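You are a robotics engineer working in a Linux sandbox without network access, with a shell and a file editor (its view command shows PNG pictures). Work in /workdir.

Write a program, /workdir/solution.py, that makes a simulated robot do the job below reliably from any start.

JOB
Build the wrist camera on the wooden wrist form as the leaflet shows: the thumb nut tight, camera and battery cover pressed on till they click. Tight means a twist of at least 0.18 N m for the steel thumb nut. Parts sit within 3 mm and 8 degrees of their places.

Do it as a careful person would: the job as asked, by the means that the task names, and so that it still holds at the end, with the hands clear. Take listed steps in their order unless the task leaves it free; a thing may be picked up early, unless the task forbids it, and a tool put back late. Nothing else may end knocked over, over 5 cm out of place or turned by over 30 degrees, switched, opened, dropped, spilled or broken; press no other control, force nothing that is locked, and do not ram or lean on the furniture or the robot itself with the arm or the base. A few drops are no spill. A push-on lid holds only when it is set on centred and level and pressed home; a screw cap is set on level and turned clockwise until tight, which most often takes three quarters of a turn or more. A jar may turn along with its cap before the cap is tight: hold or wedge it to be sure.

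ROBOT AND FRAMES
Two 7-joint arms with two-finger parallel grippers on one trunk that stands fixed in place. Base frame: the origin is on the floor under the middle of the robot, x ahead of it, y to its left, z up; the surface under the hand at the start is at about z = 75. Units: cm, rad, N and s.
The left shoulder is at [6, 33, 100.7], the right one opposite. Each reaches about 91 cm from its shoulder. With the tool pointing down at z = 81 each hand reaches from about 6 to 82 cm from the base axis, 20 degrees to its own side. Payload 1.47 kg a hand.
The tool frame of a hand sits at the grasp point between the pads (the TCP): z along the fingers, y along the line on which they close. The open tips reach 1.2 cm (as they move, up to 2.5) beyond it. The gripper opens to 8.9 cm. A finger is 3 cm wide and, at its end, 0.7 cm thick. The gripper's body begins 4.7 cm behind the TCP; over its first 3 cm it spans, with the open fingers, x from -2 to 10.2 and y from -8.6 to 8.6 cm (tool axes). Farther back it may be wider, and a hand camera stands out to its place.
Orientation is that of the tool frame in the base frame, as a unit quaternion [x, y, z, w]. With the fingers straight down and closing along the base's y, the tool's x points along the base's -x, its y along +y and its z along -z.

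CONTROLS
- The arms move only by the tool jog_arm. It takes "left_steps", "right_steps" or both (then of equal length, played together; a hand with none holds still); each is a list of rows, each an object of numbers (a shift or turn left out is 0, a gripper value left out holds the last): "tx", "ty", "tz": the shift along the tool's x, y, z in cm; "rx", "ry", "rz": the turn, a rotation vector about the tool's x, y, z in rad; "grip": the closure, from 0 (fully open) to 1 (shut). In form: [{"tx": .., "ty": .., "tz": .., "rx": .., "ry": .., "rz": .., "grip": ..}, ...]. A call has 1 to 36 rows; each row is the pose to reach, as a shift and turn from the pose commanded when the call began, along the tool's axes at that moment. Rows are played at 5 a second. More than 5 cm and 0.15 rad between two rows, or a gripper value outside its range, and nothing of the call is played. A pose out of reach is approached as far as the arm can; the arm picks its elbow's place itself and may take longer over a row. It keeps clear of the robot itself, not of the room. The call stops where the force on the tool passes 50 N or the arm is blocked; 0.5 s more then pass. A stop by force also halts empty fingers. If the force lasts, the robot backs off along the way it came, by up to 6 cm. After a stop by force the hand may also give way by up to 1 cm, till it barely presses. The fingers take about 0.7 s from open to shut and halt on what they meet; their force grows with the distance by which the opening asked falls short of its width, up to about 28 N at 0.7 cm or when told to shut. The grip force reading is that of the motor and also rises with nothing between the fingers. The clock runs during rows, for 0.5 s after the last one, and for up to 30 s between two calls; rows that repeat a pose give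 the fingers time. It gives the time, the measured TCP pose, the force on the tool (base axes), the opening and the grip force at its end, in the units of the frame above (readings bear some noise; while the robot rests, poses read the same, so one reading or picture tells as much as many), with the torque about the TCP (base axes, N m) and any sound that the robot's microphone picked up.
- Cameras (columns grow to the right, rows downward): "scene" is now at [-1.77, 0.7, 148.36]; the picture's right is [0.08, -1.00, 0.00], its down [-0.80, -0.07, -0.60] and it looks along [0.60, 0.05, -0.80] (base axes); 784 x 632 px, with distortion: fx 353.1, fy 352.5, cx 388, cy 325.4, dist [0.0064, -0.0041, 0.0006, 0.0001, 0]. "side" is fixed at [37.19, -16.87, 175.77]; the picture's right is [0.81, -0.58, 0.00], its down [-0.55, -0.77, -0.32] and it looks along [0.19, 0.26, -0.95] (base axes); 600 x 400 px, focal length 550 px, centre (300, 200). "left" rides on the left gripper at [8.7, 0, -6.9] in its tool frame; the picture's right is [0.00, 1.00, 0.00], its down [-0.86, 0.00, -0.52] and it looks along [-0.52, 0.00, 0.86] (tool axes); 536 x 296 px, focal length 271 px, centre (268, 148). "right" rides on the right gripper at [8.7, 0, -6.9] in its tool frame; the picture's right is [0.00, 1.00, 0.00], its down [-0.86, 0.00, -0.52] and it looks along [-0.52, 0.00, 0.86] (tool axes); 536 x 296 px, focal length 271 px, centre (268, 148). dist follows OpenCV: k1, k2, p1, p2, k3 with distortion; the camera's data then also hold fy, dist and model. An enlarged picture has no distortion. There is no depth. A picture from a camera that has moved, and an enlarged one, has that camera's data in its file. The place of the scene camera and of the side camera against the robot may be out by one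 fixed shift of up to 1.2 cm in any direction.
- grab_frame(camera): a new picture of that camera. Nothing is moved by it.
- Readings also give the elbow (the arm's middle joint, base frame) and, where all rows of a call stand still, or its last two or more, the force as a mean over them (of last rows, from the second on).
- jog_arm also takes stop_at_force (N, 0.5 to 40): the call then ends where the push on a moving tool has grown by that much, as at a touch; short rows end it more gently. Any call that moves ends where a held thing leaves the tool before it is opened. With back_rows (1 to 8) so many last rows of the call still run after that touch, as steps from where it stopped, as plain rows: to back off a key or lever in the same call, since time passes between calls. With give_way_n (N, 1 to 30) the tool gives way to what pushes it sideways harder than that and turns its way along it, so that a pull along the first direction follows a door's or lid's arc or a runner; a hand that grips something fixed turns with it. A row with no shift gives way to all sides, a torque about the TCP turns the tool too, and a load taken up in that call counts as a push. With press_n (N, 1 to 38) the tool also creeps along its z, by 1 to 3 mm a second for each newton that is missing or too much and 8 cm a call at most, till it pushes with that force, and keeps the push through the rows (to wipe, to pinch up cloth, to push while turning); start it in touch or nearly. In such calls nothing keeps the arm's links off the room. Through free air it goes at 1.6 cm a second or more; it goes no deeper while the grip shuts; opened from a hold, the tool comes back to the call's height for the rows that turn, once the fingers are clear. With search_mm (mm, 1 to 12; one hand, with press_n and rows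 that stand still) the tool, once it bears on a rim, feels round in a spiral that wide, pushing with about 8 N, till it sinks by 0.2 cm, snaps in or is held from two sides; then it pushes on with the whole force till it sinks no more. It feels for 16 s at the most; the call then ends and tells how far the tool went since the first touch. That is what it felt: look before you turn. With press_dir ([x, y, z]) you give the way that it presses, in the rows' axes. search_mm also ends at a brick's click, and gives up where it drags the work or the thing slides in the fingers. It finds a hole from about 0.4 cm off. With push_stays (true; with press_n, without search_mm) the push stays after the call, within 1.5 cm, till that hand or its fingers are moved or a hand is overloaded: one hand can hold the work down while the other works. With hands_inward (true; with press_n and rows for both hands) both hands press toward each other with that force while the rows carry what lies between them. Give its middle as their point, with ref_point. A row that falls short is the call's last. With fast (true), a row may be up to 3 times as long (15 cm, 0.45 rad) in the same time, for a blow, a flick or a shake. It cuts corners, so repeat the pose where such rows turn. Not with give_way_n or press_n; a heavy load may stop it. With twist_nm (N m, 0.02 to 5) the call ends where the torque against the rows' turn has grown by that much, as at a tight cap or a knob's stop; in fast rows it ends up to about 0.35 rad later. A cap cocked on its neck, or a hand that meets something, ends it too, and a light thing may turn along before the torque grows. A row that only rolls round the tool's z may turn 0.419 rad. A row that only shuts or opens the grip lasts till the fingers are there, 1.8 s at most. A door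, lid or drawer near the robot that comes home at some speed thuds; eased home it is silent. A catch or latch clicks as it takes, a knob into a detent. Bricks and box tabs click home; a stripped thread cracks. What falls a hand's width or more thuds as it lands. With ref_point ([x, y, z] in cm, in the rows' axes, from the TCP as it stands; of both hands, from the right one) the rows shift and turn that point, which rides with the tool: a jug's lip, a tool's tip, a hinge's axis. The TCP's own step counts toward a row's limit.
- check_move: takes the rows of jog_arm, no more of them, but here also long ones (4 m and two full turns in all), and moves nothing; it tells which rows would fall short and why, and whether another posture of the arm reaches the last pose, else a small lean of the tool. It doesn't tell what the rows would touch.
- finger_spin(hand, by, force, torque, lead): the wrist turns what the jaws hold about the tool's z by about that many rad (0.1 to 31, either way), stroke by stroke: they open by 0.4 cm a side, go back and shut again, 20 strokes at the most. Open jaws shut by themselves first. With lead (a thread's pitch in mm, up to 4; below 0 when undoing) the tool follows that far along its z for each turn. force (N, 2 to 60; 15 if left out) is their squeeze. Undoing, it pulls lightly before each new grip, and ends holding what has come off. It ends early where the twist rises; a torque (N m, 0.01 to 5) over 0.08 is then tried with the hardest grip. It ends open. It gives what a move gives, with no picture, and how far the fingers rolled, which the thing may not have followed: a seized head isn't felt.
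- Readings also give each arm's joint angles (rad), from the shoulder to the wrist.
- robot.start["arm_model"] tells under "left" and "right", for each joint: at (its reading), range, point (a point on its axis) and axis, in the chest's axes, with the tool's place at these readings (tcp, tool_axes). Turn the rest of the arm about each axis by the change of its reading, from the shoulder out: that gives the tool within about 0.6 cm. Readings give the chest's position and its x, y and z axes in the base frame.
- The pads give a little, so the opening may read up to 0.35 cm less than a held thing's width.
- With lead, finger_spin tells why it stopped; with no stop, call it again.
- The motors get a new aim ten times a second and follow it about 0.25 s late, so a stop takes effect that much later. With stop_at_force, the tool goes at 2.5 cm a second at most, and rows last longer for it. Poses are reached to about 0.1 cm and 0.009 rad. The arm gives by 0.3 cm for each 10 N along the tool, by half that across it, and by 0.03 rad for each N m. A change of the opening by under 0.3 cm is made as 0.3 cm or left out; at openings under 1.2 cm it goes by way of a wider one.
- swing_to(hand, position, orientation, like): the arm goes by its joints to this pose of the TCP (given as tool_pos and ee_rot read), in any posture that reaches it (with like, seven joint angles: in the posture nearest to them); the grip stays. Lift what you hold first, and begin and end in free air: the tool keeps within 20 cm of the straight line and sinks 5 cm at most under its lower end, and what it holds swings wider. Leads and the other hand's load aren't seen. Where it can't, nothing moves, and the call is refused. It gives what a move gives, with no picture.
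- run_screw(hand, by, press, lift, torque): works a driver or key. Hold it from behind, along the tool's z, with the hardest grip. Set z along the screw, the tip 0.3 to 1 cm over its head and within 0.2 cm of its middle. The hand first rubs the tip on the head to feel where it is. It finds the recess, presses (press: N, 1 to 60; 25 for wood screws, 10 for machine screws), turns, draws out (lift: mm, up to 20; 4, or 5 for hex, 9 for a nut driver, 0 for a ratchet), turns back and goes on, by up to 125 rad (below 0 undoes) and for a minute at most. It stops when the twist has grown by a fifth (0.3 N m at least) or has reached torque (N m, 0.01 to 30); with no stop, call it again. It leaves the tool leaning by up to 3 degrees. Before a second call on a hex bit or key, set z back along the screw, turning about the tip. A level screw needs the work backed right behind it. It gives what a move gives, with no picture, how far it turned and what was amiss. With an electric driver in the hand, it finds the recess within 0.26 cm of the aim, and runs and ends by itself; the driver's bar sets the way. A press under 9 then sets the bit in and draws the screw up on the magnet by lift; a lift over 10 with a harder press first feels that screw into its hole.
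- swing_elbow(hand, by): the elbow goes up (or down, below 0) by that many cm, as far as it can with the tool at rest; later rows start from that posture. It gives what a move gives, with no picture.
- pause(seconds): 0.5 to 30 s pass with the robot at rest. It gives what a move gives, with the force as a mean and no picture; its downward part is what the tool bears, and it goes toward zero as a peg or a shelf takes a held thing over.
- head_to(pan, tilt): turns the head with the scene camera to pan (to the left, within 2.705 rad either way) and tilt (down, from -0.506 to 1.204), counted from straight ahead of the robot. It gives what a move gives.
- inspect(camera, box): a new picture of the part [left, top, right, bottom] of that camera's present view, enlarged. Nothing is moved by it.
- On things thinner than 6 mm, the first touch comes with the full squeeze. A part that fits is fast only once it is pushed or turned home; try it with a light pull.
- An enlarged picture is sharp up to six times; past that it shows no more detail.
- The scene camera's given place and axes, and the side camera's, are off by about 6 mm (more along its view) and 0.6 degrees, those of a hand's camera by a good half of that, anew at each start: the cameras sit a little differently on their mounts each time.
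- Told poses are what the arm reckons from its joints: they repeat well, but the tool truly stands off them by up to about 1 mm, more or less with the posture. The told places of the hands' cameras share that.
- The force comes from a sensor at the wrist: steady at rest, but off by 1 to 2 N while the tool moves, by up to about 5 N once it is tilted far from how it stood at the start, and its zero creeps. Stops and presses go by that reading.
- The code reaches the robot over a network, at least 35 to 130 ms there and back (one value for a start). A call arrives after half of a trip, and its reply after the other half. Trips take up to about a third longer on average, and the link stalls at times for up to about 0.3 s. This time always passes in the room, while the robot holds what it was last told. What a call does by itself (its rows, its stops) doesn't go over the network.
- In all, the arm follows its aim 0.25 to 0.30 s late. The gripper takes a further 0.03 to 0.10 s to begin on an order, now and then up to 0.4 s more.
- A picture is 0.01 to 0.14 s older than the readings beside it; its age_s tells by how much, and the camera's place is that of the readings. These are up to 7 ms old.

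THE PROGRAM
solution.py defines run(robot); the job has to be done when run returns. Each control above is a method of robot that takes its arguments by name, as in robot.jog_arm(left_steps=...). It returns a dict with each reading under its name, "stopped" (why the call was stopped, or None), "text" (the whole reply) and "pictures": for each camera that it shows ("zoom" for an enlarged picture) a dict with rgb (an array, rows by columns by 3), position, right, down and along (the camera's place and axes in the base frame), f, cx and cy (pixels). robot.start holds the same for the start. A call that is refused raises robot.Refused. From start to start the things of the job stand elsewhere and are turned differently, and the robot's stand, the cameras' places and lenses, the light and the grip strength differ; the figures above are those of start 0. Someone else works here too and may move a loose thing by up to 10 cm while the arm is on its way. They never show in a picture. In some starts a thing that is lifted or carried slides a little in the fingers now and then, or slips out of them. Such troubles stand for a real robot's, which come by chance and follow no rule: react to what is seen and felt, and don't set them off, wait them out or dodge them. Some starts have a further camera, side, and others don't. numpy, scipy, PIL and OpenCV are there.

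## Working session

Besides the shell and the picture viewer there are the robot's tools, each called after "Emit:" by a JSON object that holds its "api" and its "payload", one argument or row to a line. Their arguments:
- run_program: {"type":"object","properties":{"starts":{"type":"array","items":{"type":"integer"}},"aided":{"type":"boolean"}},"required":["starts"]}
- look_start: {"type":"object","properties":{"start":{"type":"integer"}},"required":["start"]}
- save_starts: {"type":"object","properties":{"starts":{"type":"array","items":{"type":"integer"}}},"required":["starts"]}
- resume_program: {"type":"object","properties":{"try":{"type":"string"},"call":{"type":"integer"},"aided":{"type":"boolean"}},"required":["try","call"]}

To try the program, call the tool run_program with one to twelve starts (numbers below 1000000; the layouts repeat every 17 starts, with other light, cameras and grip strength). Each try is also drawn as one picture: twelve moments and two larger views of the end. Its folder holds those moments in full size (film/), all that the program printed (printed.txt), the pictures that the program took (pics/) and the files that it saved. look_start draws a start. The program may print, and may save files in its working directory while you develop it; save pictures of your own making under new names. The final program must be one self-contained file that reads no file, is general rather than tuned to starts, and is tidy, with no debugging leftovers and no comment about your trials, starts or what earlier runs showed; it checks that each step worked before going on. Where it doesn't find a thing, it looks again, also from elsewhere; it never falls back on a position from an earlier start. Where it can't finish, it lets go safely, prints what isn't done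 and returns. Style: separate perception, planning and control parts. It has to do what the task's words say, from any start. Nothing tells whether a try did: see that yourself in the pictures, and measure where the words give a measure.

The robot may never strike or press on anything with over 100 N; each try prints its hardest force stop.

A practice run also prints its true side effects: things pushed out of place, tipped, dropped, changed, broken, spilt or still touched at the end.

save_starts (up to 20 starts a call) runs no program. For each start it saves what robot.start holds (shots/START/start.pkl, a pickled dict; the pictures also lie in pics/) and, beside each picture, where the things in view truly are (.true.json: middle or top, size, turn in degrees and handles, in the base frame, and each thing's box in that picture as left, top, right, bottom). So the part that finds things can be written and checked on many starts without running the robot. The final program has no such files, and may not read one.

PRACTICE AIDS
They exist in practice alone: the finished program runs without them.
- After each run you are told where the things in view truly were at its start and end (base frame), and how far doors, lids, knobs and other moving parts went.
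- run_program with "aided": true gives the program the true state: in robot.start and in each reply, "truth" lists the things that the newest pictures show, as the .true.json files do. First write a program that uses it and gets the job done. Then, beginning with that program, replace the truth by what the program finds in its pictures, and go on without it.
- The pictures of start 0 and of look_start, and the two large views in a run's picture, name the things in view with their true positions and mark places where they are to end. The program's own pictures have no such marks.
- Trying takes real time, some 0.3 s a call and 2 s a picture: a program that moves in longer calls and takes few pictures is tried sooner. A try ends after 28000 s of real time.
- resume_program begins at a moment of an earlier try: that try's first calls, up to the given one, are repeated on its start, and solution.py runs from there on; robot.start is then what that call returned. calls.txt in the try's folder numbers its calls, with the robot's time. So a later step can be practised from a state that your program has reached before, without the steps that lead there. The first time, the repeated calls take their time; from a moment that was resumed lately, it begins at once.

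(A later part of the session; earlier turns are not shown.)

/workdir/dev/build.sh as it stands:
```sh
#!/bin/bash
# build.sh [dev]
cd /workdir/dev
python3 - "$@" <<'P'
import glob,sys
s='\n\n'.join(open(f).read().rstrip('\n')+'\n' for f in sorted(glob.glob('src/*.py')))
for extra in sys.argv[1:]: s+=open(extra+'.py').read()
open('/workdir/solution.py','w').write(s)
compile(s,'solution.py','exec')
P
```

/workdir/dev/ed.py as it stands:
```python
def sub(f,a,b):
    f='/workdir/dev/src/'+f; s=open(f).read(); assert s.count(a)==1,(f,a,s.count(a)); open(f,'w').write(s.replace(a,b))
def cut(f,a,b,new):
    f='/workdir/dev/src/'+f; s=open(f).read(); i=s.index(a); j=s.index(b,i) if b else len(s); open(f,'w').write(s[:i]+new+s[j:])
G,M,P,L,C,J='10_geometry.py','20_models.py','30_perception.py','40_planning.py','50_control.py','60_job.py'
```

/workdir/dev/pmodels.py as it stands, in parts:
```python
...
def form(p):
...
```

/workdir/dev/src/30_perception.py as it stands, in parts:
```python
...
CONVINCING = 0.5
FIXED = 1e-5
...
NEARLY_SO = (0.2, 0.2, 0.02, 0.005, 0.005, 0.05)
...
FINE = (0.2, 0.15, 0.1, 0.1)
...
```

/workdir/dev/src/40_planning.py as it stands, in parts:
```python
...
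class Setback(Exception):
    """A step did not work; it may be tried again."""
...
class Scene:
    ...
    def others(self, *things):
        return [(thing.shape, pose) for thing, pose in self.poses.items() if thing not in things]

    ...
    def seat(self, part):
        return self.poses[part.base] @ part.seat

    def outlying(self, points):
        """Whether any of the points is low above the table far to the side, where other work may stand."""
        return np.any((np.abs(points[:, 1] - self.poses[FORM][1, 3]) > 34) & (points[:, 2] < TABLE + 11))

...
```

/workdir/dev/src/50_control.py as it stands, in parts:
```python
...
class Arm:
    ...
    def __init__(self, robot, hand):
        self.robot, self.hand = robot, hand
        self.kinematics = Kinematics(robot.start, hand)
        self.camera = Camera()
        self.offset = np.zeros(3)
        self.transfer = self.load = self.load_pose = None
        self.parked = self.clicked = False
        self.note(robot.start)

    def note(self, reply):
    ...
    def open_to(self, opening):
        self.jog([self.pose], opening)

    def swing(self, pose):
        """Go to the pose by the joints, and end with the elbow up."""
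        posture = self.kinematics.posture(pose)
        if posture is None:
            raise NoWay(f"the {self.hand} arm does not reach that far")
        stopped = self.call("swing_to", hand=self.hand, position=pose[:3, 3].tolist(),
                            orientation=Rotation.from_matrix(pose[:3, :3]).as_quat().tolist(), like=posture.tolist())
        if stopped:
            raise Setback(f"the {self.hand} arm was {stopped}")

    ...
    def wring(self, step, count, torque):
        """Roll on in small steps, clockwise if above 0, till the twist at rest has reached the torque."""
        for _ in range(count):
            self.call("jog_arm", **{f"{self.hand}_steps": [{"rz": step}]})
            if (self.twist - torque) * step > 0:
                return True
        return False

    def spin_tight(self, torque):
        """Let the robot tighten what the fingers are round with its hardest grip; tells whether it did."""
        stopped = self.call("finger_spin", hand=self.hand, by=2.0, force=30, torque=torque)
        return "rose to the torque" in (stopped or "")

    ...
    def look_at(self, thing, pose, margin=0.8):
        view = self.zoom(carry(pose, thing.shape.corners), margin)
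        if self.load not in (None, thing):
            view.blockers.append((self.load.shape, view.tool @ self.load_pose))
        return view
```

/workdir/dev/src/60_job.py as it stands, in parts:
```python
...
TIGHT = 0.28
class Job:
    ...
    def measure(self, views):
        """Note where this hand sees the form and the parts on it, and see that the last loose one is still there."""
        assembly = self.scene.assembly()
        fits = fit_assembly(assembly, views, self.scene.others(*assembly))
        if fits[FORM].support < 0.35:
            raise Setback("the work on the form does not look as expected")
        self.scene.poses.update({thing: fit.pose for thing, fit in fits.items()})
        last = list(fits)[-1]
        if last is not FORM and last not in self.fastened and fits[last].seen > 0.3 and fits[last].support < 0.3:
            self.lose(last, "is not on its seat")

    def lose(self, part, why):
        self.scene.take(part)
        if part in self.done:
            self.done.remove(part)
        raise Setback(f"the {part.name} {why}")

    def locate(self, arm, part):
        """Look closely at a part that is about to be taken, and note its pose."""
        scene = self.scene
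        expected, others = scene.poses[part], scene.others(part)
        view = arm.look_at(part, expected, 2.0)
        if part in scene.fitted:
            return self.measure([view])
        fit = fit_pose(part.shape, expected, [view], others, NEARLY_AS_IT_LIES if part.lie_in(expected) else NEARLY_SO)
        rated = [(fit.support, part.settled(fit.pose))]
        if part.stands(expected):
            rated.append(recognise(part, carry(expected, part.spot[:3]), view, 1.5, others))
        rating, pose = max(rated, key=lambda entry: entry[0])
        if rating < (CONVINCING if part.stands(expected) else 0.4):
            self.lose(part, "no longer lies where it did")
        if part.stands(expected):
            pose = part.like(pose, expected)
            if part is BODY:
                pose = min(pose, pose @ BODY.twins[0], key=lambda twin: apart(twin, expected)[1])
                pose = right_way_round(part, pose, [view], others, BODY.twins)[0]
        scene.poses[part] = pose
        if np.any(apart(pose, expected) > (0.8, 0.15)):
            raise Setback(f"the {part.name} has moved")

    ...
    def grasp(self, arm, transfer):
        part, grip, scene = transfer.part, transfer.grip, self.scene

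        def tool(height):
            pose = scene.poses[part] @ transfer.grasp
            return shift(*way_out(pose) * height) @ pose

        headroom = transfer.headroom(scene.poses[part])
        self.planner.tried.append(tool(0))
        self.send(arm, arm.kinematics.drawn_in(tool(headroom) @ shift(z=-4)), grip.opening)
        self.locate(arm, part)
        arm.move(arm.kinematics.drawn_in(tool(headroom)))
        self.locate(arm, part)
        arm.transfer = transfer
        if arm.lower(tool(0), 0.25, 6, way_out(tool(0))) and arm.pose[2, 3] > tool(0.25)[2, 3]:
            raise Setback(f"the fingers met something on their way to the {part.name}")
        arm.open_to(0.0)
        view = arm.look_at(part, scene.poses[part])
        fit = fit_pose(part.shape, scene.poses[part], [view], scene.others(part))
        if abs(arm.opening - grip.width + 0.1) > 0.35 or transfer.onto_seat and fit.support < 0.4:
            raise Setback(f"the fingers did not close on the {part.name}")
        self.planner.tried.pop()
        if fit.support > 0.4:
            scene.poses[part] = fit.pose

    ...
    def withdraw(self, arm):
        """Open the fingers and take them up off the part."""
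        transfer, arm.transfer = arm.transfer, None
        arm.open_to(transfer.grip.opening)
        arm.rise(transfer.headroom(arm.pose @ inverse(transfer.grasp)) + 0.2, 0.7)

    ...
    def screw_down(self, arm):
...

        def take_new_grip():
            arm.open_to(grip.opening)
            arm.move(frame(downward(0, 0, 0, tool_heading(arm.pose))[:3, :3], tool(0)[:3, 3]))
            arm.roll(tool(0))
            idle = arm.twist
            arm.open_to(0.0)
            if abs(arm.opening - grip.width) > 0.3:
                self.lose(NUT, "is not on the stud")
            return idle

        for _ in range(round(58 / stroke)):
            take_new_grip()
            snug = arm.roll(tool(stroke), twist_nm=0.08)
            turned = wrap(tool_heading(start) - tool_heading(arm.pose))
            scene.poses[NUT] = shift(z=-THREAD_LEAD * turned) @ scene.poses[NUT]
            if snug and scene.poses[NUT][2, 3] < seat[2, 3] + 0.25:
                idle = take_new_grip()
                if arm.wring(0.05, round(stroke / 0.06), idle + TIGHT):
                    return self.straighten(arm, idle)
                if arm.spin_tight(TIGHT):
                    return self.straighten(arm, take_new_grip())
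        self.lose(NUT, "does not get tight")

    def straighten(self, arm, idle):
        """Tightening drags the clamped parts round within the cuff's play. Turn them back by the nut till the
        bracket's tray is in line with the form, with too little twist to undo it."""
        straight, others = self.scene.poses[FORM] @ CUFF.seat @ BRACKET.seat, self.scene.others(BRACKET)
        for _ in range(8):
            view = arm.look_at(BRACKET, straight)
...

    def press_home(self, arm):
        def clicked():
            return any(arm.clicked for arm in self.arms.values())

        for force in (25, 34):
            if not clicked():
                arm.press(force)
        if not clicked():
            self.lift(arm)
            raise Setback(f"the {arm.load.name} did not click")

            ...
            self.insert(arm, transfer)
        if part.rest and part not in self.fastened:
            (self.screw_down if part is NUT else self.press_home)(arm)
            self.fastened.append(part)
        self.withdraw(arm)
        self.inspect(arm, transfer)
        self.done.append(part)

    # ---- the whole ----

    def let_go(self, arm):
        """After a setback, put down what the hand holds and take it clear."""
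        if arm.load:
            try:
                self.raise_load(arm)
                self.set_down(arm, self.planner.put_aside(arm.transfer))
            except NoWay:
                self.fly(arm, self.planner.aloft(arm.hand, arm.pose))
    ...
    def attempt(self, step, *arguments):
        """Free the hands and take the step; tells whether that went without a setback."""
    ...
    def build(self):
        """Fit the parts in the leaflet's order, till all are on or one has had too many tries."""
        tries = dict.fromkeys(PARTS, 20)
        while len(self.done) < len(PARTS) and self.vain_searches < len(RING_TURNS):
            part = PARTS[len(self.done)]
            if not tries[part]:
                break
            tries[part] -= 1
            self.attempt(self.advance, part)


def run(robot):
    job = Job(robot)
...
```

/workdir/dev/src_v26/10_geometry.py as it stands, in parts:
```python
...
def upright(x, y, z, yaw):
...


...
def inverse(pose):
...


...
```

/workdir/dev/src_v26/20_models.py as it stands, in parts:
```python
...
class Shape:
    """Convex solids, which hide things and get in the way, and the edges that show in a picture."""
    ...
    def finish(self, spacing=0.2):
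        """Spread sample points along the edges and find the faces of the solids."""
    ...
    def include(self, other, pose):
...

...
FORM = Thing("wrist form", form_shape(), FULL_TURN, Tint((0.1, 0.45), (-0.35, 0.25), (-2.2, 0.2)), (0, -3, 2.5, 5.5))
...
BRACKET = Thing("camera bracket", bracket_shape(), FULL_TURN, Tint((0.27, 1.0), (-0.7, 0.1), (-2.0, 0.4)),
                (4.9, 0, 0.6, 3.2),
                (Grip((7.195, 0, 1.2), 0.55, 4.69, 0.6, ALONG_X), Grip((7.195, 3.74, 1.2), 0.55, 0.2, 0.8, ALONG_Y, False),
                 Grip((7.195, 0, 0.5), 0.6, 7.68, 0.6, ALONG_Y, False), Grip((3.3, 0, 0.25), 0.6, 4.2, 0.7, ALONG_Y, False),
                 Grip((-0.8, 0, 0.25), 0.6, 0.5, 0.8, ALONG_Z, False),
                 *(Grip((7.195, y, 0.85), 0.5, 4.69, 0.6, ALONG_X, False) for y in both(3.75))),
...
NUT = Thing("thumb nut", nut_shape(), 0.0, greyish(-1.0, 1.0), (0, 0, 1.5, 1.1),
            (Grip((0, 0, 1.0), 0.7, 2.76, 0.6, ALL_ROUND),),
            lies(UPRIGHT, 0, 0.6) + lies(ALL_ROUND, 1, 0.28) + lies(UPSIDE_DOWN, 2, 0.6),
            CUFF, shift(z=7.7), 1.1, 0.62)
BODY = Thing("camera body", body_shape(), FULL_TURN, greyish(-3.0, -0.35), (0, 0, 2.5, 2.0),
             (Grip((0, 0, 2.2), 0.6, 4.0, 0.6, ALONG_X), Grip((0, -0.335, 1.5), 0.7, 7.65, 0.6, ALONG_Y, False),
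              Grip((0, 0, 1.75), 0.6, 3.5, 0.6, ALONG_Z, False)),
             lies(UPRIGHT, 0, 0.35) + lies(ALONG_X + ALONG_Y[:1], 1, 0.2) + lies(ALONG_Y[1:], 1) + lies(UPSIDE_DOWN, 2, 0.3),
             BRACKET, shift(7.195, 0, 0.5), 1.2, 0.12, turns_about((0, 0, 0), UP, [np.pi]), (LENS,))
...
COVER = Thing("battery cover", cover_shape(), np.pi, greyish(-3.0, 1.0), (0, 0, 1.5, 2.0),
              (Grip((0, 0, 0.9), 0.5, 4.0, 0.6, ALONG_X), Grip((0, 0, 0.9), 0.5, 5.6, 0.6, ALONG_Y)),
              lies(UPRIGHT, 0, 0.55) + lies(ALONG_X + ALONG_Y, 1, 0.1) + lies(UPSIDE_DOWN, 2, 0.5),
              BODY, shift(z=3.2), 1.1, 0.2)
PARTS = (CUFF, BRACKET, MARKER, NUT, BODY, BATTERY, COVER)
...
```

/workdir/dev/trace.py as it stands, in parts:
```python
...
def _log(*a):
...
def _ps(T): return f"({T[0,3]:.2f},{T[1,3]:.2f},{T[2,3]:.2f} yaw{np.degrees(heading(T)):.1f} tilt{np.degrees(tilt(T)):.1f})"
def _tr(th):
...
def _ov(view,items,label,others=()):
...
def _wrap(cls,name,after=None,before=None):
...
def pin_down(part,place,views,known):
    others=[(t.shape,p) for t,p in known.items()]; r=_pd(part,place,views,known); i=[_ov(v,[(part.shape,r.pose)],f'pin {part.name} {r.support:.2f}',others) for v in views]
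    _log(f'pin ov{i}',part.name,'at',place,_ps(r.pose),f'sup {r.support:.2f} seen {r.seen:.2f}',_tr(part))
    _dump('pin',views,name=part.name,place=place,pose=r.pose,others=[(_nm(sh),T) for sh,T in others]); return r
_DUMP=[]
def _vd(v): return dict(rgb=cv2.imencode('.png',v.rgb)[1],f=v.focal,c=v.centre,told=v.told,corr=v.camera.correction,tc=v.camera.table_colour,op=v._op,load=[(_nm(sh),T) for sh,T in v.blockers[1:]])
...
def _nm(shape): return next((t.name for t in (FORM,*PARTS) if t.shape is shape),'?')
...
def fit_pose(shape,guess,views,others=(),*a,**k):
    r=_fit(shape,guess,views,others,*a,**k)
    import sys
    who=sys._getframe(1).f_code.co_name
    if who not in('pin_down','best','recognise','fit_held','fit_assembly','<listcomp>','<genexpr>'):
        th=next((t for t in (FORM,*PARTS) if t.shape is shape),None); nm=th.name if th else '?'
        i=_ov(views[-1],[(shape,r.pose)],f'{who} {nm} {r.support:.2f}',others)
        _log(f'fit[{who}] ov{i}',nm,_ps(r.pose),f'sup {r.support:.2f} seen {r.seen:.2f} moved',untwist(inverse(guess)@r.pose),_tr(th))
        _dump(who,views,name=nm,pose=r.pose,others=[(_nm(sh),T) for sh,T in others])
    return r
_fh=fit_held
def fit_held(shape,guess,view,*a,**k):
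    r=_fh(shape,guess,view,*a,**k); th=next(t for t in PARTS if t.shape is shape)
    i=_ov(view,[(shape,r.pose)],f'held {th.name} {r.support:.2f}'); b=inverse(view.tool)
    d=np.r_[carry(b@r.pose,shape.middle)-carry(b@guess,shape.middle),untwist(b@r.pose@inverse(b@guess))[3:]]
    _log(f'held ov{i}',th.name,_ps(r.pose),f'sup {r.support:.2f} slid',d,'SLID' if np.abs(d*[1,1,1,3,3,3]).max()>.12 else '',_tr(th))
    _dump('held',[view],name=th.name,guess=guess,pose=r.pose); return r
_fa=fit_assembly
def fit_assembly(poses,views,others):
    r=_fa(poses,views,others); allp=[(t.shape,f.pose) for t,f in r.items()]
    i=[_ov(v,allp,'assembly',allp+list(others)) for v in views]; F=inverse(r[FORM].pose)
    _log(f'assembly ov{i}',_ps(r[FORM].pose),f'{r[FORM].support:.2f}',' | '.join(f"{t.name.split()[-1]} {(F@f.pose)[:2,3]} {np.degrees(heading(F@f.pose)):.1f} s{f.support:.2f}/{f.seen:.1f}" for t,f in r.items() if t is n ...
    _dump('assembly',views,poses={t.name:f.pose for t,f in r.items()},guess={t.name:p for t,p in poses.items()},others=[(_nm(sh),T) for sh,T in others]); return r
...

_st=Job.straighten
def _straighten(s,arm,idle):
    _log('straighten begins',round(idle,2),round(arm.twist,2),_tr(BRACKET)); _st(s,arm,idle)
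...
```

```bash
cd /workdir/dev; python3 - <<'E'
from ed import *
cut(P,"def fit_assembly(","def fit_held(",'''def fit_together(poses, views, others, leeway, reaches, turns=(0.0,)):
    """Refit things as one piece, which may have turned about the first one's z. Gives their poses and the support."""
    whole, first = Shape(), next(iter(poses.values()))
    for thing, pose in poses.items():
        whole.include(thing.shape, inverse(first) @ pose)
    whole.finish()
    fit = max((fit_pose(whole, first @ upright(0, 0, 0, turn), views, others, leeway, reaches) for turn in turns),
              key=lambda fit: fit.support)
    return {thing: fit.pose @ inverse(first) @ pose for thing, pose in poses.items()}, fit.support


def fit_assembly(poses, views, others):
    """Refit the form and the parts on it: first as one piece, then each in its own level plane.
    Gives the fit of each and the support of the whole."""
    poses, support = fit_together(poses, views, others, (0.2, 0.2, 0.08, FIXED, FIXED, 0.01), (0.3, *FINE))
    fits = {}
    for thing, pose in poses.items():
        around = [(other.shape, place) for other, place in poses.items() if other is not thing]
        fits[thing] = fit_pose(thing.shape, pose, views, [*around, *others], (0.05, 0.05, FIXED, FIXED, FIXED, 0.02), FINE)
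    return fits, support


''')
sub(J,'''        fits = fit_assembly(assembly, views, self.scene.others(*assembly))
        if fits[FORM].support < 0.35:''','''        fits, support = fit_assembly(assembly, views, self.scene.others(*assembly))
        if support < 0.35:''')
sub(L,'''    def outlying(self''','''    def out_of_line(self):
        """How far the camera's place is beside the form's middle line: above 0 if the parts are turned anticlockwise."""
        place = self.poses[COVER] if COVER in self.fitted else self.seat(BODY)
        return (inverse(self.poses[FORM]) @ place)[0, 3]

    def outlying(self''')
sub(C,'''    def swing(self, pose):''','''    def close(self):
        self.idle_twist = self.twist
        self.open_to(0.0)

    def swing(self, pose):''')
sub(C,"        self.parked = self.clicked = False\n","        self.parked = self.clicked = False\n        self.idle_twist = 0.0\n")
sub(C,"if (self.twist - torque) * step > 0:","if (self.twist - self.idle_twist - torque) * step > 0:")
sub(J,'''        arm.open_to(0.0)
        view = arm.look_at(part''','''        arm.close()
        view = arm.look_at(part''')
sub(J,'''            idle = arm.twist
            arm.open_to(0.0)
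''','''            arm.close()
''')
sub(J,'''                self.lose(NUT, "is not on the stud")
            return idle
''','''                self.lose(NUT, "is not on the stud")
''')
cut(J,"                idle = take_new_grip()","    def press_home",'''                take_new_grip()
                if arm.wring(0.05, round(stroke / 0.06), TIGHT):
                    arm.wring(-0.012, 5, 0.03)
                    return self.straighten(arm)
                if arm.spin_tight(TIGHT):
                    take_new_grip()
                    return self.straighten(arm)
        self.lose(NUT, "does not get tight")

    def straighten(self, arm):
        """The clamped parts turn freely within the cuff's play. Turn them by the held nut, with too little twist
        to undo it, till they are in line with the form."""
        scene = self.scene
        for _ in range(8):
            stack = {part: scene.poses[part] for part in scene.fitted}
            view = arm.look_at(BRACKET, stack[BRACKET], 2.5)
            poses, support = fit_together(stack, [view], scene.others(*stack), NEARLY_SO, FINE, np.linspace(-0.06, 0.06, 7))
            if support < CONVINCING:
                break
            scene.poses.update(poses)
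            way = np.sign(scene.out_of_line())
            if abs(scene.out_of_line()) < 0.06:
                break
            if arm.wring(0.012 * way, 1, 0.06 * way):
                arm.wring(-0.01 * way, 1, 0.0)
                break

''')
sub(J,'''    # ---- the whole ----
''','''    def true_up(self):
        """Set the finished work straight again if fitting the last parts has pushed it round."""
        if abs(self.scene.out_of_line()) > 0.13:
            transfer = self.planner.transfer(NUT)
            arm = self.arms[transfer.hand]
            self.grasp(arm, transfer)
            self.straighten(arm)
            self.withdraw(arm)

    # ---- the whole ----
''')
sub(J,'''            if not tries[part]:
                break
            tries[part] -= 1
            self.attempt(self.advance, part)
''','''            if not tries[part]:
                break
            tries[part] -= 1
            self.attempt(self.advance, part)
        if len(self.done) == len(PARTS):
            self.attempt(self.true_up)
''')
sub(J,'''raise Setback(f"the {part.name} has moved")''','''raise Setback(f"the {part.name} is not quite where it was taken to be")''')
s=open('trace.py').read()
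s=s[:s.index("\n_st=Job.straighten")]
s=s.replace("r=_fa(poses,views,others); allp","r,sup=_fa(poses,views,others); allp").replace("f'{r[FORM].support:.2f}',' | '","f'{sup:.2f}',' | '").replace("others=[(_nm(sh),T) for sh,T in others]); return r\n_cal=","others=[(_nm(sh),T) for sh,T in others]); return r,sup\n_cal=")
s=s.replace("'fit_assembly','<listcomp>'","'fit_assembly','fit_together','<listcomp>'")
s+='''
_wrap(Job,'straighten',lambda s,r,arm:_log('straighten ends M',round(arm.twist-arm.idle_twist,2),'aside',round(s.scene.out_of_line(),2),_tr(BRACKET)),lambda s,arm:_log('straighten begins M',round(arm.twist-arm.idle_twist,2),'aside',round(s.scene.out_of_line(),2),_tr(BRACKET)))
_wrap(Job,'true_up',None,lambda s:_log('straighten? aside',round(s.scene.out_of_line(),2),_tr(COVER)))
_ft=fit_together
def fit_together(poses,views,others,leeway,reaches,turns=(0.0,)):
    r,sup=_ft(poses,views,others,leeway,reaches,turns)
    if len(turns)>1:
        allp=[(t.shape,p) for t,p in r.items()]; _log('stack ov',_ov(views[0],allp,'stack',allp+list(others)),f'sup {sup:.2f}',_ps(r[BRACKET]),_tr(BRACKET))
    return r,sup
'''
open('trace.py','w').write(s)
E
./build.sh trace; grep -n "idle" src/*.py
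```

```text
src/50_control.py:15:        self.idle_twist = 0.0
src/50_control.py:88:        self.idle_twist = self.twist
src/50_control.py:110:            if (self.twist - self.idle_twist - torque) * step > 0:
```

```bash
cd /workdir/dev; sed -i 's/if abs(self.scene.out_of_line()) > 0.13:/if abs(self.scene.out_of_line()) > 0.0:/' ../solution.py; grep -c "out_of_line()) > 0.0" ../solution.py
```

```text
1
```

Emit:
{"api": "run_program", "payload": {
  "starts": [43,44,45,46,47,36],
  "aided": true
}}

```text
start 43: the program ran to its end; ended at 613 s after 475 calls; force stops 0; side effects: none; picture: runs/031_start43/film.png
truly, at the start (base frame, cm): wrist cuff middle [44.7, 0.2, 79.4], turned -81.0 degrees; camera bracket middle [66.9, 20.4, 75.8], turned 142.0 degrees; marker block middle [33.4, 7.3, 76.6], turned -33.0 degrees; camera battery middle [35.9, -25.2, 76.3], turned 24.0 degrees; steel thumb nut middle [72.9, -5.4, 75.7], turned -61.0 degrees; camera body middle [57.9, -25.2, 76.7], turned -84.0 degrees; battery cover middle [49.9, -13.1, 75.8], turned -122.0 degrees; charging box lid middle [62.5, -39.5, 76.7], turned 0.0 degrees
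truly, at the end (base frame, cm): wrist cuff middle [58.5, 2.1, 81.6], turned -90.0 degrees; camera bracket middle [58.7, -1.7, 82.0], turned -88.0 degrees; marker block middle [58.6, 2.1, 83.3], turned -88.0 degrees; camera battery middle [58.7, -5.0, 84.6], turned -88.0 degrees; steel thumb nut middle [58.5, 2.1, 85.6], turned -55.0 degrees; camera body middle [58.4, -5.1, 83.4], turned -88.0 degrees; battery cover middle [58.8, -5.1, 85.7], turned 92.0 degrees; drive card middle [40.0, 57.3, 77.1], turned 0.0 degrees; cooler fan middle [28.5, 60.0, 75.6], turned -100.0 degrees; memory stick middle [40.0, 60.9, 77.4], turned -90.0 degrees; card holder middle [40.0, 63.5, 76.0], turned -90.0 degrees; black thumb nut middle [50.0, 58.5, 75.7], turned 90.0 degrees; heat sink middle [28.5, 70.0, 76.0], turned -84.0 degrees; charging box lid middle [62.5, -39.5, 76.7], turned 0.0 degrees; black thumb nut middle [55.5, 58.5, 75.7], turned 90.0 degrees
The wrist camera is built.

start 44: the program ran to its end; ended at 919 s after 624 calls; force stops 0; side effects: none; picture: runs/031_start44/film.png
truly, at the start (base frame, cm): wrist cuff middle [50.7, 8.2, 79.4], turned -102.0 degrees; camera bracket middle [70.7, 17.1, 75.8], turned 96.0 degrees; marker block middle [49.1, 21.4, 76.6], turned -50.0 degrees; camera battery middle [66.2, -24.7, 76.3], turned -61.0 degrees; steel thumb nut middle [49.6, -24.9, 75.7], turned -71.0 degrees; camera body middle [46.8, -4.1, 76.7], turned -139.0 degrees; battery cover middle [64.0, -13.6, 75.8], turned -149.0 degrees; charging box lid middle [62.5, -39.5, 76.7], turned 0.0 degrees
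truly, at the end (base frame, cm): wrist cuff middle [58.6, 2.0, 81.6], turned -90.0 degrees; camera bracket middle [58.5, -1.8, 82.0], turned -91.0 degrees; marker block middle [58.6, 2.0, 83.3], turned -91.0 degrees; camera battery middle [58.4, -5.2, 84.6], turned -91.0 degrees; steel thumb nut middle [58.6, 2.0, 85.6], turned -67.0 degrees; camera body middle [58.1, -5.2, 83.4], turned -91.0 degrees; battery cover middle [58.5, -5.2, 85.7], turned -91.0 degrees; drive card middle [40.0, 57.3, 77.1], turned 0.0 degrees; cooler fan middle [28.5, 60.0, 75.6], turned -100.0 degrees; memory stick middle [40.0, 60.9, 77.4], turned -90.0 degrees; card holder middle [40.0, 63.5, 76.0], turned -90.0 degrees; black thumb nut middle [50.0, 58.5, 75.7], turned 90.0 degrees; heat sink middle [28.5, 70.0, 76.0], turned -84.0 degrees; charging box lid middle [62.5, -39.5, 76.7], turned 0.0 degrees
Setback: the camera bracket slipped out of the fingers.
Setback: the camera bracket no longer lies where it did.
Setback: the camera body slipped out of the fingers.
Setback: the battery slipped out of the fingers.
The wrist camera is built.

start 45: the program ran to its end; ended at 1056 s after 725 calls; force stops 0; side effects: none; picture: runs/031_start45/film.png
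truly, at the start (base frame, cm): wrist cuff middle [63.6, 8.8, 79.4], turned -12.0 degrees; camera bracket middle [68.7, 22.5, 75.8], turned 78.0 degrees; marker block middle [53.7, 21.4, 76.6], turned 110.0 degrees; camera battery middle [71.7, -16.9, 76.3], turned 176.0 degrees; steel thumb nut middle [46.8, -7.8, 75.7], turned -57.0 degrees; camera body middle [63.0, -14.6, 76.7], turned 136.0 degrees; battery cover middle [50.8, -20.0, 75.8], turned 156.0 degrees; charging box middle [57.0, -62.0, 79.1], turned -90.0 degrees; charging box lid middle [62.5, -39.5, 76.7], turned 0.0 degrees
truly, at the end (base frame, cm): wrist cuff middle [58.5, 2.0, 81.6], turned 91.0 degrees; camera bracket middle [58.4, -1.7, 82.0], turned -91.0 degrees; marker block middle [58.5, 2.1, 83.3], turned 89.0 degrees; camera battery middle [58.3, -5.1, 84.6], turned -91.0 degrees; steel thumb nut middle [58.5, 2.0, 85.6], turned -7.0 degrees; camera body middle [58.0, -5.1, 83.4], turned -91.0 degrees; battery cover middle [58.3, -5.1, 85.7], turned -91.0 degrees; drive card middle [40.0, 57.3, 77.1], turned 0.0 degrees; cooler fan middle [28.5, 60.0, 75.6], turned -100.0 degrees; memory stick middle [40.0, 60.9, 77.4], turned -90.0 degrees; card holder middle [40.0, 63.5, 76.0], turned -90.0 degrees; black thumb nut middle [50.0, 58.5, 75.7], turned 90.0 degrees; heat sink middle [28.5, 70.0, 76.0], turned -84.0 degrees; charging box lid middle [62.5, -39.5, 76.7], turned 0.0 degrees
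Setback: the camera bracket will not go down onto its seat.
Setback: the robot refused a move (row 1 steps farther than a row can; nothing moved).
Setback: the thumb nut slipped out of the fingers.
Setback: the thumb nut no longer lies where it did.
Setback: the thumb nut slipped out of the fingers.
Setback: the battery slipped out of the fingers.
The wrist camera is built.

start 46: the program ran to its end; ended at 795 s after 582 calls; force stops 0; side effects: none; picture: runs/031_start46/film.png
truly, at the start (base frame, cm): wrist cuff middle [69.1, -17.5, 79.4], turned -117.0 degrees; camera bracket middle [62.8, 10.6, 75.8], turned -89.0 degrees; marker block middle [53.6, 8.0, 76.6], turned -50.0 degrees; camera battery middle [40.5, -4.0, 76.3], turned 50.0 degrees; steel thumb nut middle [72.8, -0.1, 75.7], turned 129.0 degrees; camera body middle [43.7, -17.9, 76.7], turned -34.0 degrees; battery cover middle [57.3, -34.1, 75.8], turned -129.0 degrees
truly, at the end (base frame, cm): wrist cuff middle [58.6, -3.0, 81.6], turned 90.0 degrees; camera bracket middle [58.6, -6.7, 82.0], turned -90.0 degrees; marker block middle [58.6, -3.0, 83.3], turned -90.0 degrees; camera battery middle [58.7, -10.2, 84.6], turned 90.0 degrees; steel thumb nut middle [58.6, -3.0, 85.6], turned -68.0 degrees; camera body middle [58.3, -10.2, 83.4], turned -90.0 degrees; battery cover middle [58.7, -10.2, 85.7], turned 90.0 degrees; drive card middle [40.0, 52.3, 77.1], turned 0.0 degrees; cooler fan middle [28.5, 55.0, 75.6], turned -100.0 degrees; memory stick middle [40.0, 55.9, 77.4], turned -90.0 degrees; card holder middle [40.0, 58.5, 76.0], turned -90.0 degrees; black thumb nut middle [50.0, 53.5, 75.7], turned 90.0 degrees; heat sink middle [28.5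, 65.0, 76.0], turned -84.0 degrees; black thumb nut middle [55.5, 53.5, 75.7], turned 90.0 degrees; charging box lid middle [62.5, -44.5, 76.7], turned 0.0 degrees
Setback: the wrist cuff slipped out of the fingers.
The wrist camera is built.

start 47: the program ran to its end; ended at 587 s after 439 calls; force stops 0; side effects: none; picture: runs/031_start47/film.png
truly, at the start (base frame, cm): wrist cuff middle [68.3, 11.1, 79.4], turned 160.0 degrees; camera bracket middle [75.6, 33.9, 75.8], turned 112.0 degrees; marker block middle [42.8, 18.6, 76.6], turned -109.0 degrees; camera battery middle [56.4, 24.0, 76.3], turned -51.0 degrees; steel thumb nut middle [56.8, -4.4, 75.7], turned 76.0 degrees; camera body middle [44.0, -1.2, 76.7], turned -179.0 degrees; battery cover middle [51.6, -16.4, 75.8], turned 123.0 degrees; charging box lid middle [62.5, -29.5, 76.7], turned 0.0 degrees
truly, at the end (base frame, cm): wrist cuff middle [58.5, 12.0, 81.6], turned -89.0 degrees; camera bracket middle [58.3, 8.3, 82.0], turned -92.0 degrees; marker block middle [58.4, 12.0, 83.3], turned -92.0 degrees; camera battery middle [58.2, 4.8, 84.6], turned -92.0 degrees; steel thumb nut middle [58.5, 12.0, 85.6], turned 52.0 degrees; camera body middle [57.9, 4.8, 83.4], turned -92.0 degrees; battery cover middle [58.2, 4.8, 85.7], turned 89.0 degrees; charging box middle [57.0, -52.0, 79.1], turned -90.0 degrees; drive card middle [40.0, 67.3, 77.1], turned 0.0 degrees; cooler fan middle [28.5, 70.0, 75.6], turned -100.0 degrees; memory stick middle [40.0, 70.9, 77.4], turned -90.0 degrees; charging box lid middle [62.5, -29.5, 76.7], turned 0.0 degrees
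The wrist camera is built.

start 36: the program ran to its end; ended at 649 s after 490 calls; force stops 0; side effects: none; picture: runs/031_start36/film.png
truly, at the start (base frame, cm): wrist cuff middle [69.2, 22.0, 79.4], turned -29.0 degrees; camera bracket middle [74.5, 7.0, 75.8], turned -81.0 degrees; marker block middle [70.2, 37.4, 76.6], turned -148.0 degrees; camera battery middle [48.3, 19.7, 76.3], turned -65.0 degrees; steel thumb nut middle [51.3, -11.0, 75.7], turned -169.0 degrees; camera body middle [61.4, -8.4, 76.7], turned -118.0 degrees; battery cover middle [63.9, -23.9, 75.8], turned -44.0 degrees; cooler fan middle [33.5, 65.0, 75.6], turned -100.0 degrees; memory stick middle [45.0, 65.9, 77.4], turned -90.0 degrees; drive card middle [45.0, 62.3, 77.1], turned 0.0 degrees; heat sink middle [33.5, 75.0, 76.0], turned -84.0 degrees; card holder middle [45.0, 68.5, 76.0], turned -90.0 degrees; black thumb nut middle [55.0, 63.5, 75.7], turned 90.0 degrees; black thumb nut middle [60.5, 63.5, 75.7], turned 90.0 degrees; main board middle [36.5, 90.0, 77.5], turned -90.0 degrees
truly, at the end (base frame, cm): wrist cuff middle [63.5, 7.0, 81.6], turned 91.0 degrees; camera bracket middle [63.5, 3.3, 82.0], turned -91.0 degrees; marker block middle [63.6, 7.0, 83.3], turned -91.0 degrees; camera battery middle [63.4, -0.2, 84.6], turned -91.0 degrees; steel thumb nut middle [63.5, 7.0, 85.6], turned -160.0 degrees; camera body middle [63.0, -0.2, 83.4], turned -91.0 degrees; battery cover middle [63.4, -0.2, 85.7], turned 88.0 degrees; drive card middle [45.0, 62.3, 77.1], turned 0.0 degrees; cooler fan middle [33.5, 65.0, 75.6], turned -100.0 degrees; memory stick middle [45.0, 65.9, 77.4], turned -90.0 degrees; card holder middle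 [45.0, 68.5, 76.0], turned -90.0 degrees
The wrist camera is built.
```

```bash
cd /workdir/dev; for r in 031_start43 031_start47 031_start45; do echo == $r; grep -h "straighten\|stack ov" ../runs/$r/log.txt | sed -E 's/ tilt0 z.*//; s/\[ *([0-9]+) +[0-9.]+\]/\1/' | cut -c1-125; done; n=$(grep -n "straighten begins" ../runs/031_start47/log.txt | tail -1 | cut -d: -f1); sed -n "$((n-5)),$((n+22))p" ../runs/031_start47/log.txt | sed -E 's/ q \[[^]]*\]//' | grep jog | cut -c1-130
```

```text
== 031_start43
341 straighten begins M 0.01 aside 0.26  truth c[58.7, -1.7, 82.1] yaw-89.0
342 stack ov 49 sup 0.79 (58.66,2.08,81.15 yaw-89.5 tilt0.2)  truth c[58.7, -1.7, 82.1] yaw-89.0
344 straighten ends M 0.04 aside 0.22  truth c[58.6, -1.7, 82.1] yaw-90.0
456 straighten? aside 0.34  truth c[58.9, -5.1, 85.7] yaw92.0
466 straighten begins M -0.03 aside 0.31  truth c[58.8, -1.7, 82.0] yaw-88.0
467 stack ov 95 sup 0.81 (58.55,1.97,81.09 yaw-87.1 tilt0.3)  truth c[58.8, -1.7, 82.0] yaw-88.0
469 stack ov 96 sup 0.82 (58.55,1.98,81.10 yaw-87.6 tilt0.3)  truth c[58.7, -1.7, 82.0] yaw-88.0
471 straighten ends M 0.06 aside 0.33  truth c[58.7, -1.7, 82.0] yaw-89.0
== 031_start47
300 straighten begins M 0.0 aside 0.07  truth c[58.2, 8.2, 82.0] yaw-94.0
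301 stack ov 49 sup 0.71 (58.42,12.12,81.12 yaw-93.4 tilt0.1)  truth c[58.2, 8.2, 82.0] yaw-94.0
303 stack ov 50 sup 0.76 (58.44,12.12,81.12 yaw-93.1 tilt0.2)  truth c[58.2, 8.2, 82.0] yaw-93.0
305 stack ov 51 sup 0.76 (58.41,12.14,81.11 yaw-92.2 tilt0.2)  truth c[58.3, 8.3, 82.0] yaw-92.0
307 stack ov 52 sup 0.77 (58.41,12.12,81.11 yaw-91.7 tilt0.3)  truth c[58.3, 8.3, 82.0] yaw-92.0
309 straighten ends M -0.03 aside -0.24  truth c[58.3, 8.3, 82.0] yaw-92.0
422 straighten? aside -0.22  truth c[58.3, 4.8, 85.7] yaw89.0
432 straighten begins M 0.0 aside -0.22  truth c[58.3, 8.3, 82.0] yaw-92.0
433 stack ov 98 sup 0.87 (58.37,12.13,81.12 yaw-91.7 tilt0.3)  truth c[58.3, 8.3, 82.0] yaw-92.0
435 straighten ends M -0.08 aside -0.27  truth c[58.3, 8.3, 82.0] yaw-91.0
== 031_start45
524 straighten begins M -0.01 aside 0.09  truth c[58.3, -1.7, 82.0] yaw-92.0
525 stack ov 112 sup 0.78 (58.41,2.20,81.18 yaw-92.8 tilt0.1)  truth c[58.3, -1.7, 82.0] yaw-92.0
527 stack ov 113 sup 0.78 (58.43,2.18,81.18 yaw-91.9 tilt0.2)  truth c[58.4, -1.7, 82.0] yaw-92.0
529 stack ov 114 sup 0.78 (58.42,2.17,81.18 yaw-91.3 tilt0.2)  truth c[58.4, -1.7, 82.0] yaw-91.0
531 stack ov 115 sup 0.78 (58.42,2.18,81.18 yaw-90.5 tilt0.3)  truth c[58.4, -1.7, 82.0] yaw-90.0
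531 straighten ends M -0.04 aside -0.05  truth c[58.4, -1.7, 82.0] yaw-90.0
707 straighten? aside -0.08  truth c[58.4, -5.2, 85.7] yaw-90.0
717 straighten begins M -0.03 aside -0.1  truth c[58.4, -1.7, 82.1] yaw-91.0
718 stack ov 181 sup 0.84 (58.38,2.10,81.18 yaw-90.9 tilt0.3)  truth c[58.4, -1.7, 82.1] yaw-91.0
720 straighten ends M -0.04 aside -0.13  truth c[58.4, -1.7, 82.0] yaw-91.0
[ 430  578.2]    jog_arm left 8 {'stop_at_force': 6} -> [58.55, 12.03, 87.69] w 3.96 F [0.1, 0.2, 0.0] M [-0.03, 0.01, 0.01] [] 
[ 431  579.2]    jog_arm left 1 {} -> [58.47, 11.93, 87.7] w 2.76 F [0.6, 0.4, 0.1] M [-0.02, 0.04, 0.01] [] 
[ 434  580.6]    jog_arm left 1 {} -> [58.47, 11.93, 87.7] w 2.76 F [0.4, 0.5, 0.1] M [-0.05, 0.02, -0.09] [] 
[ 435  581.4]    jog_arm left 1 {} -> [58.47, 11.93, 87.7] w 2.76 F [0.3, 0.2, 0.0] M [-0.02, 0.02, -0.07] [] 
[ 436  582.4]    jog_arm left 1 {} -> [58.47, 11.93, 87.69] w 4.0 F [0.2, 0.3, 0.1] M [-0.03, 0.02, 0.01] [] 
[ 437  583.9]    jog_arm left 4 {} -> [58.54, 11.94, 89.85] w 4.0 F [0.3, 0.3, 0.0] M [-0.04, 0.04, 0.0] [] 
[ 438  585.1]    jog_arm left 3 {} -> [57.96, 12.29, 102.02] w 4.0 F [-0.1, 0.0, -0.2] M [0.0, -0.01, 0.0] [] 
```

```bash
cd /workdir/dev; n=$(grep -n "SETBACK" ../runs/031_start45/log.txt | head -1 | cut -d: -f1); grep -n "PICK\|SETBACK\|set down" ../runs/031_start45/log.txt | head -9 | cut -c1-170; sed -n "$((n-50)),$((n+14))p" ../runs/031_start45/log.txt | sed -E 's/ q \[[^]]*\]//; s/\[ *([0-9]+) +[0-9.]+\]/\1/; s/ M \[[^]]*\]//; s/\[.stopped in.*/STOP/' | cut -c1-200 | awk 'NR<22 || NR>44'
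```

```text
60:[  89  107.5] PICK wrist cuff left 0 seat (58.46,1.99,77.17 yaw-89.9 tilt0.0) lean 0 > -0 uv [0.   1.15] real 85
97:[ 123  161.3] PICK camera bracket left 0 seat (58.45,2.15,81.15 yaw-89.6 tilt0.0) lean 0 > -0 uv [0.9  0.55] real 113
151:[ 174  245.0] SETBACK in insert the camera bracket will not go down onto its seat
157:[ 178  254.3] SETBACK in set_down the robot refused a move (row 1 steps farther than a row can; nothing moved)
170:[ 189  271.7] set down camera bracket (38.71,22.05,75.00 yaw29.9 tilt0.0)  truth c[42.1, 23.8, 75.8] yaw30.0 tilt0 z[75.0, 76.7]
177:[ 197  281.2] PICK camera bracket left 0 seat (58.45,2.16,81.19 yaw-89.6 tilt0.0) lean 0 > -0 uv [-0.    0.55] real 206
215:[ 232  332.0] PICK marker block left 0 seat (58.47,2.23,81.67 yaw89.9 tilt0.0) lean 0 > 0 uv [0.  0.4] real 230
254:[ 268  377.2] PICK thumb nut right 0 seat (58.48,2.23,84.85 yaw-29.9 tilt0.0) lean 0 > -0 uv [0.  0.7] real 257
271:[ 282  394.2] SETBACK in insert the thumb nut slipped out of the fingers
127 fit[locate] ov16 camera bracket (67.82,18.91,75.00 yaw77.8 tilt0.0) sup 0.86 seen 0.66 moved [ 0.037 -0.305 -0.001 -0.    -0.     0.002]  truth c[68.7, 22.5, 75.8] yaw78.0 tilt0 z[75.0, 76.7]
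127 locate camera bracket (67.82,18.91,75.00 yaw77.8 tilt0.0)  truth c[68.7, 22.5, 75.8] yaw78.0 tilt0 z[75.0, 76.7]
128    jog_arm left 3 {} -> [68.54, 26.09, 79.6] w 5.88 F [0.1, 0.0, -0.2] [] 
129 fit[locate] ov17 camera bracket (67.82,18.93,74.99 yaw77.8 tilt0.0) sup 0.80 seen 0.62 moved [ 0.018 -0.001 -0.006 -0.    -0.    -0.   ]  truth c[68.7, 22.5, 75.8] yaw78.0 tilt0 z[75.0, 76.7]
129 locate camera bracket (67.82,18.93,75.00 yaw77.8 tilt0.0)  truth c[68.7, 22.5, 75.8] yaw78.0 tilt0 z[75.0, 76.7]
130    jog_arm left 7 {'stop_at_force': 6} -> [68.52, 26.02, 78.06] w 5.88 F [0.0, 0.3, 0.0] [] 
131    jog_arm left 1 {} -> [68.5, 26.02, 78.05] w 4.67 F [0.1, 0.1, 0.2] [] 
132 fit[grasp] ov18 camera bracket (67.81,18.94,74.99 yaw77.7 tilt0.0) sup 0.79 seen 0.57 moved [ 0.003  0.017 -0.006 -0.    -0.    -0.001]  truth c[68.7, 22.5, 75.8] yaw78.0 tilt0 z[75.0, 76.7]
134    jog_arm left 4 {} -> [68.53, 26.03, 80.04] w 4.67 F [0.0, 0.1, -0.6] [] 
134 low way 0 rows 0 of 32.5
135 held ov19 camera bracket (67.87,18.94,76.98 yaw77.6 tilt0.2) sup 0.82 slid [-0.     0.004  0.026  0.002  0.003  0.002]   truth c[68.7, 22.5, 77.9] yaw78.0 tilt0 z[77.0, 78.7]
136    jog_arm left 20 {} -> [62.18, 4.27, 91.13] w 4.67 F [-0.1, 0.3, -0.3] [] 
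137    jog_arm left 8 {} -> [59.43, -5.1, 90.39] w 4.67 F [0.1, 0.1, -0.5] [] 
138 held ov20 camera bracket (58.32,2.23,86.68 yaw-89.3 tilt0.1) sup 0.56 slid [ 0.005 -0.006  0.608  0.    -0.001 -0.003] SLID  truth c[58.5, -1.7, 87.6] yaw-89.0 tilt8 z[86.2, 89.0]
139    jog_arm left 1 {'stop_at_force': 5} -> [59.53, -5.18, 90.36] w 4.67 F [0.1, 0.0, -0.4] [] 
140 held ov21 camera bracket (58.47,2.12,86.66 yaw-89.6 tilt0.2) sup 0.56 slid [ 0.    -0.003  0.005 -0.    -0.002 -0.002]   truth c[58.6, -1.8, 87.6] yaw-90.0 tilt8 z[86.2, 88.9]
141    jog_arm left 20 {'stop_at_force': 5} -> [59.58, -5.19, 88.01] w 4.67 F [0.1, 0.1, -0.2] [] 
142    jog_arm left 20 {'stop_at_force': 5} -> [59.5, -5.11, 85.72] w 4.67 F [-0.1, 0.0, -0.4] [] 
143    jog_arm left 9 {'stop_at_force': 5} -> [59.55, -5.2, 85.2] w 4.67 F [-0.1, -0.2, 0.2] STOP
144 held ov22 camera bracket (58.42,2.10,81.48 yaw-89.1 tilt0.2) sup 0.59 slid [ 0.    -0.009  0.017  0.001 -0.002 -0.001]   truth c[58.6, -1.8, 82.4] yaw-89.0 tilt8 z[81.1, 83.8]
145    jog_arm left 3 {} -> [59.54, -5.16, 85.81] w 4.67 F [0.1, 0.1, -0.6] [] 
169    jog_arm left 2 {} -> [59.69, -5.1, 85.74] w 4.67 F [-0.4, 0.1, -0.9] [] 
170 held ov35 camera bracket (58.52,2.16,82.04 yaw-89.4 tilt0.3) sup 0.62 slid [ 0.     0.     0.002 -0.    -0.001 -0.001]   truth c[58.7, -1.7, 83.0] yaw-89.0 tilt7 z[81.7, 84.3]
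171    jog_arm left 10 {'stop_at_force': 5} -> [59.56, -5.18, 85.15] w 4.67 F [0.0, 0.3, 0.5] STOP
172 held ov36 camera bracket (58.41,2.11,81.44 yaw-89.5 tilt0.1) sup 0.60 slid [-0.    -0.002  0.     0.    -0.001  0.001]   truth c[58.5, -1.7, 82.4] yaw-89.0 tilt7 z[81.1, 83.7]
173    jog_arm left 2 {} -> [59.56, -5.13, 85.76] w 4.67 F [0.1, 0.0, -0.5] [] 
174 held ov37 camera bracket (58.41,2.17,82.05 yaw-89.5 tilt0.3) sup 0.61 slid [-0.    -0.     0.004  0.    -0.001 -0.001]   truth c[58.5, -1.7, 83.0] yaw-89.0 tilt7 z[81.7, 84.3]
174 SETBACK in insert the camera bracket will not go down onto its seat
175    jog_arm left 10 {} -> [59.53, -5.18, 90.71] w 4.67 F [0.1, 0.1, -0.5] [] 
175 low way 0 rows 0 of 33.1
176 held ov38 camera bracket (58.44,2.11,87.07 yaw-89.5 tilt0.3) sup 0.60 slid [ 0.    -0.003 -0.021 -0.    -0.001  0.   ]   truth c[58.5, -1.8, 88.0] yaw-89.0 tilt7 z[86.7, 89.3]
177    jog_arm left 18 {} -> [45.6, 24.94, 80.69] w 4.67 F [0.4, -0.1, -0.4] [] 
178 held ov39 camera bracket (38.29,24.31,76.76 yaw-0.2 tilt11.5) sup 0.78 slid [-0.078  0.01   0.252  0.004 -0.202 -0.002] SLID  truth c[42.1, 24.0, 77.5] yaw0.0 tilt13 z[75.8, 79.3]
178 SETBACK in set_down the robot refused a move (row 1 steps farther than a row can; nothing moved)
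179    jog_arm left 8 {} -> [45.45, 24.89, 102.11] w 4.67 F [0.3, 0.2, -0.6] [] 
180    swing_to left  {} -> [45.47, 25.08, 101.92] w 4.67 F [0.1, 0.2, -0.4] [] 
181    jog_arm left 4 {} -> [45.49, 25.08, 103.92] w 4.67 F [0.3, 0.2, -0.5] [] 
181 low way 6 rows 2.2 of 2.2
182    jog_arm left 6 {} -> [44.33, 26.9, 103.99] w 4.67 F [0.0, 0.3, -0.3] [] 
183 held ov40 camera bracket (38.40,22.83,99.99 yaw30.1 tilt12.9) sup 0.79 slid [-0.     0.009  0.002  0.003 -0.002  0.   ]   truth c[41.8, 24.4, 100.8] yaw30.0 tilt15 z[99.0, 102.6]
184    jog_arm left 9 {} -> [44.37, 26.92, 80.63] w 4.67 F [0.0, 0.1, -0.3] [] 
185 held ov41 camera bracket (38.79,22.14,76.92 yaw29.9 tilt0.3) sup 0.81 slid [-0.004  0.007  0.017  0.002 -0.002 -0.001]   truth c[42.1, 23.9, 77.8] yaw30.0 tilt2 z[76.8, 78.7]
```

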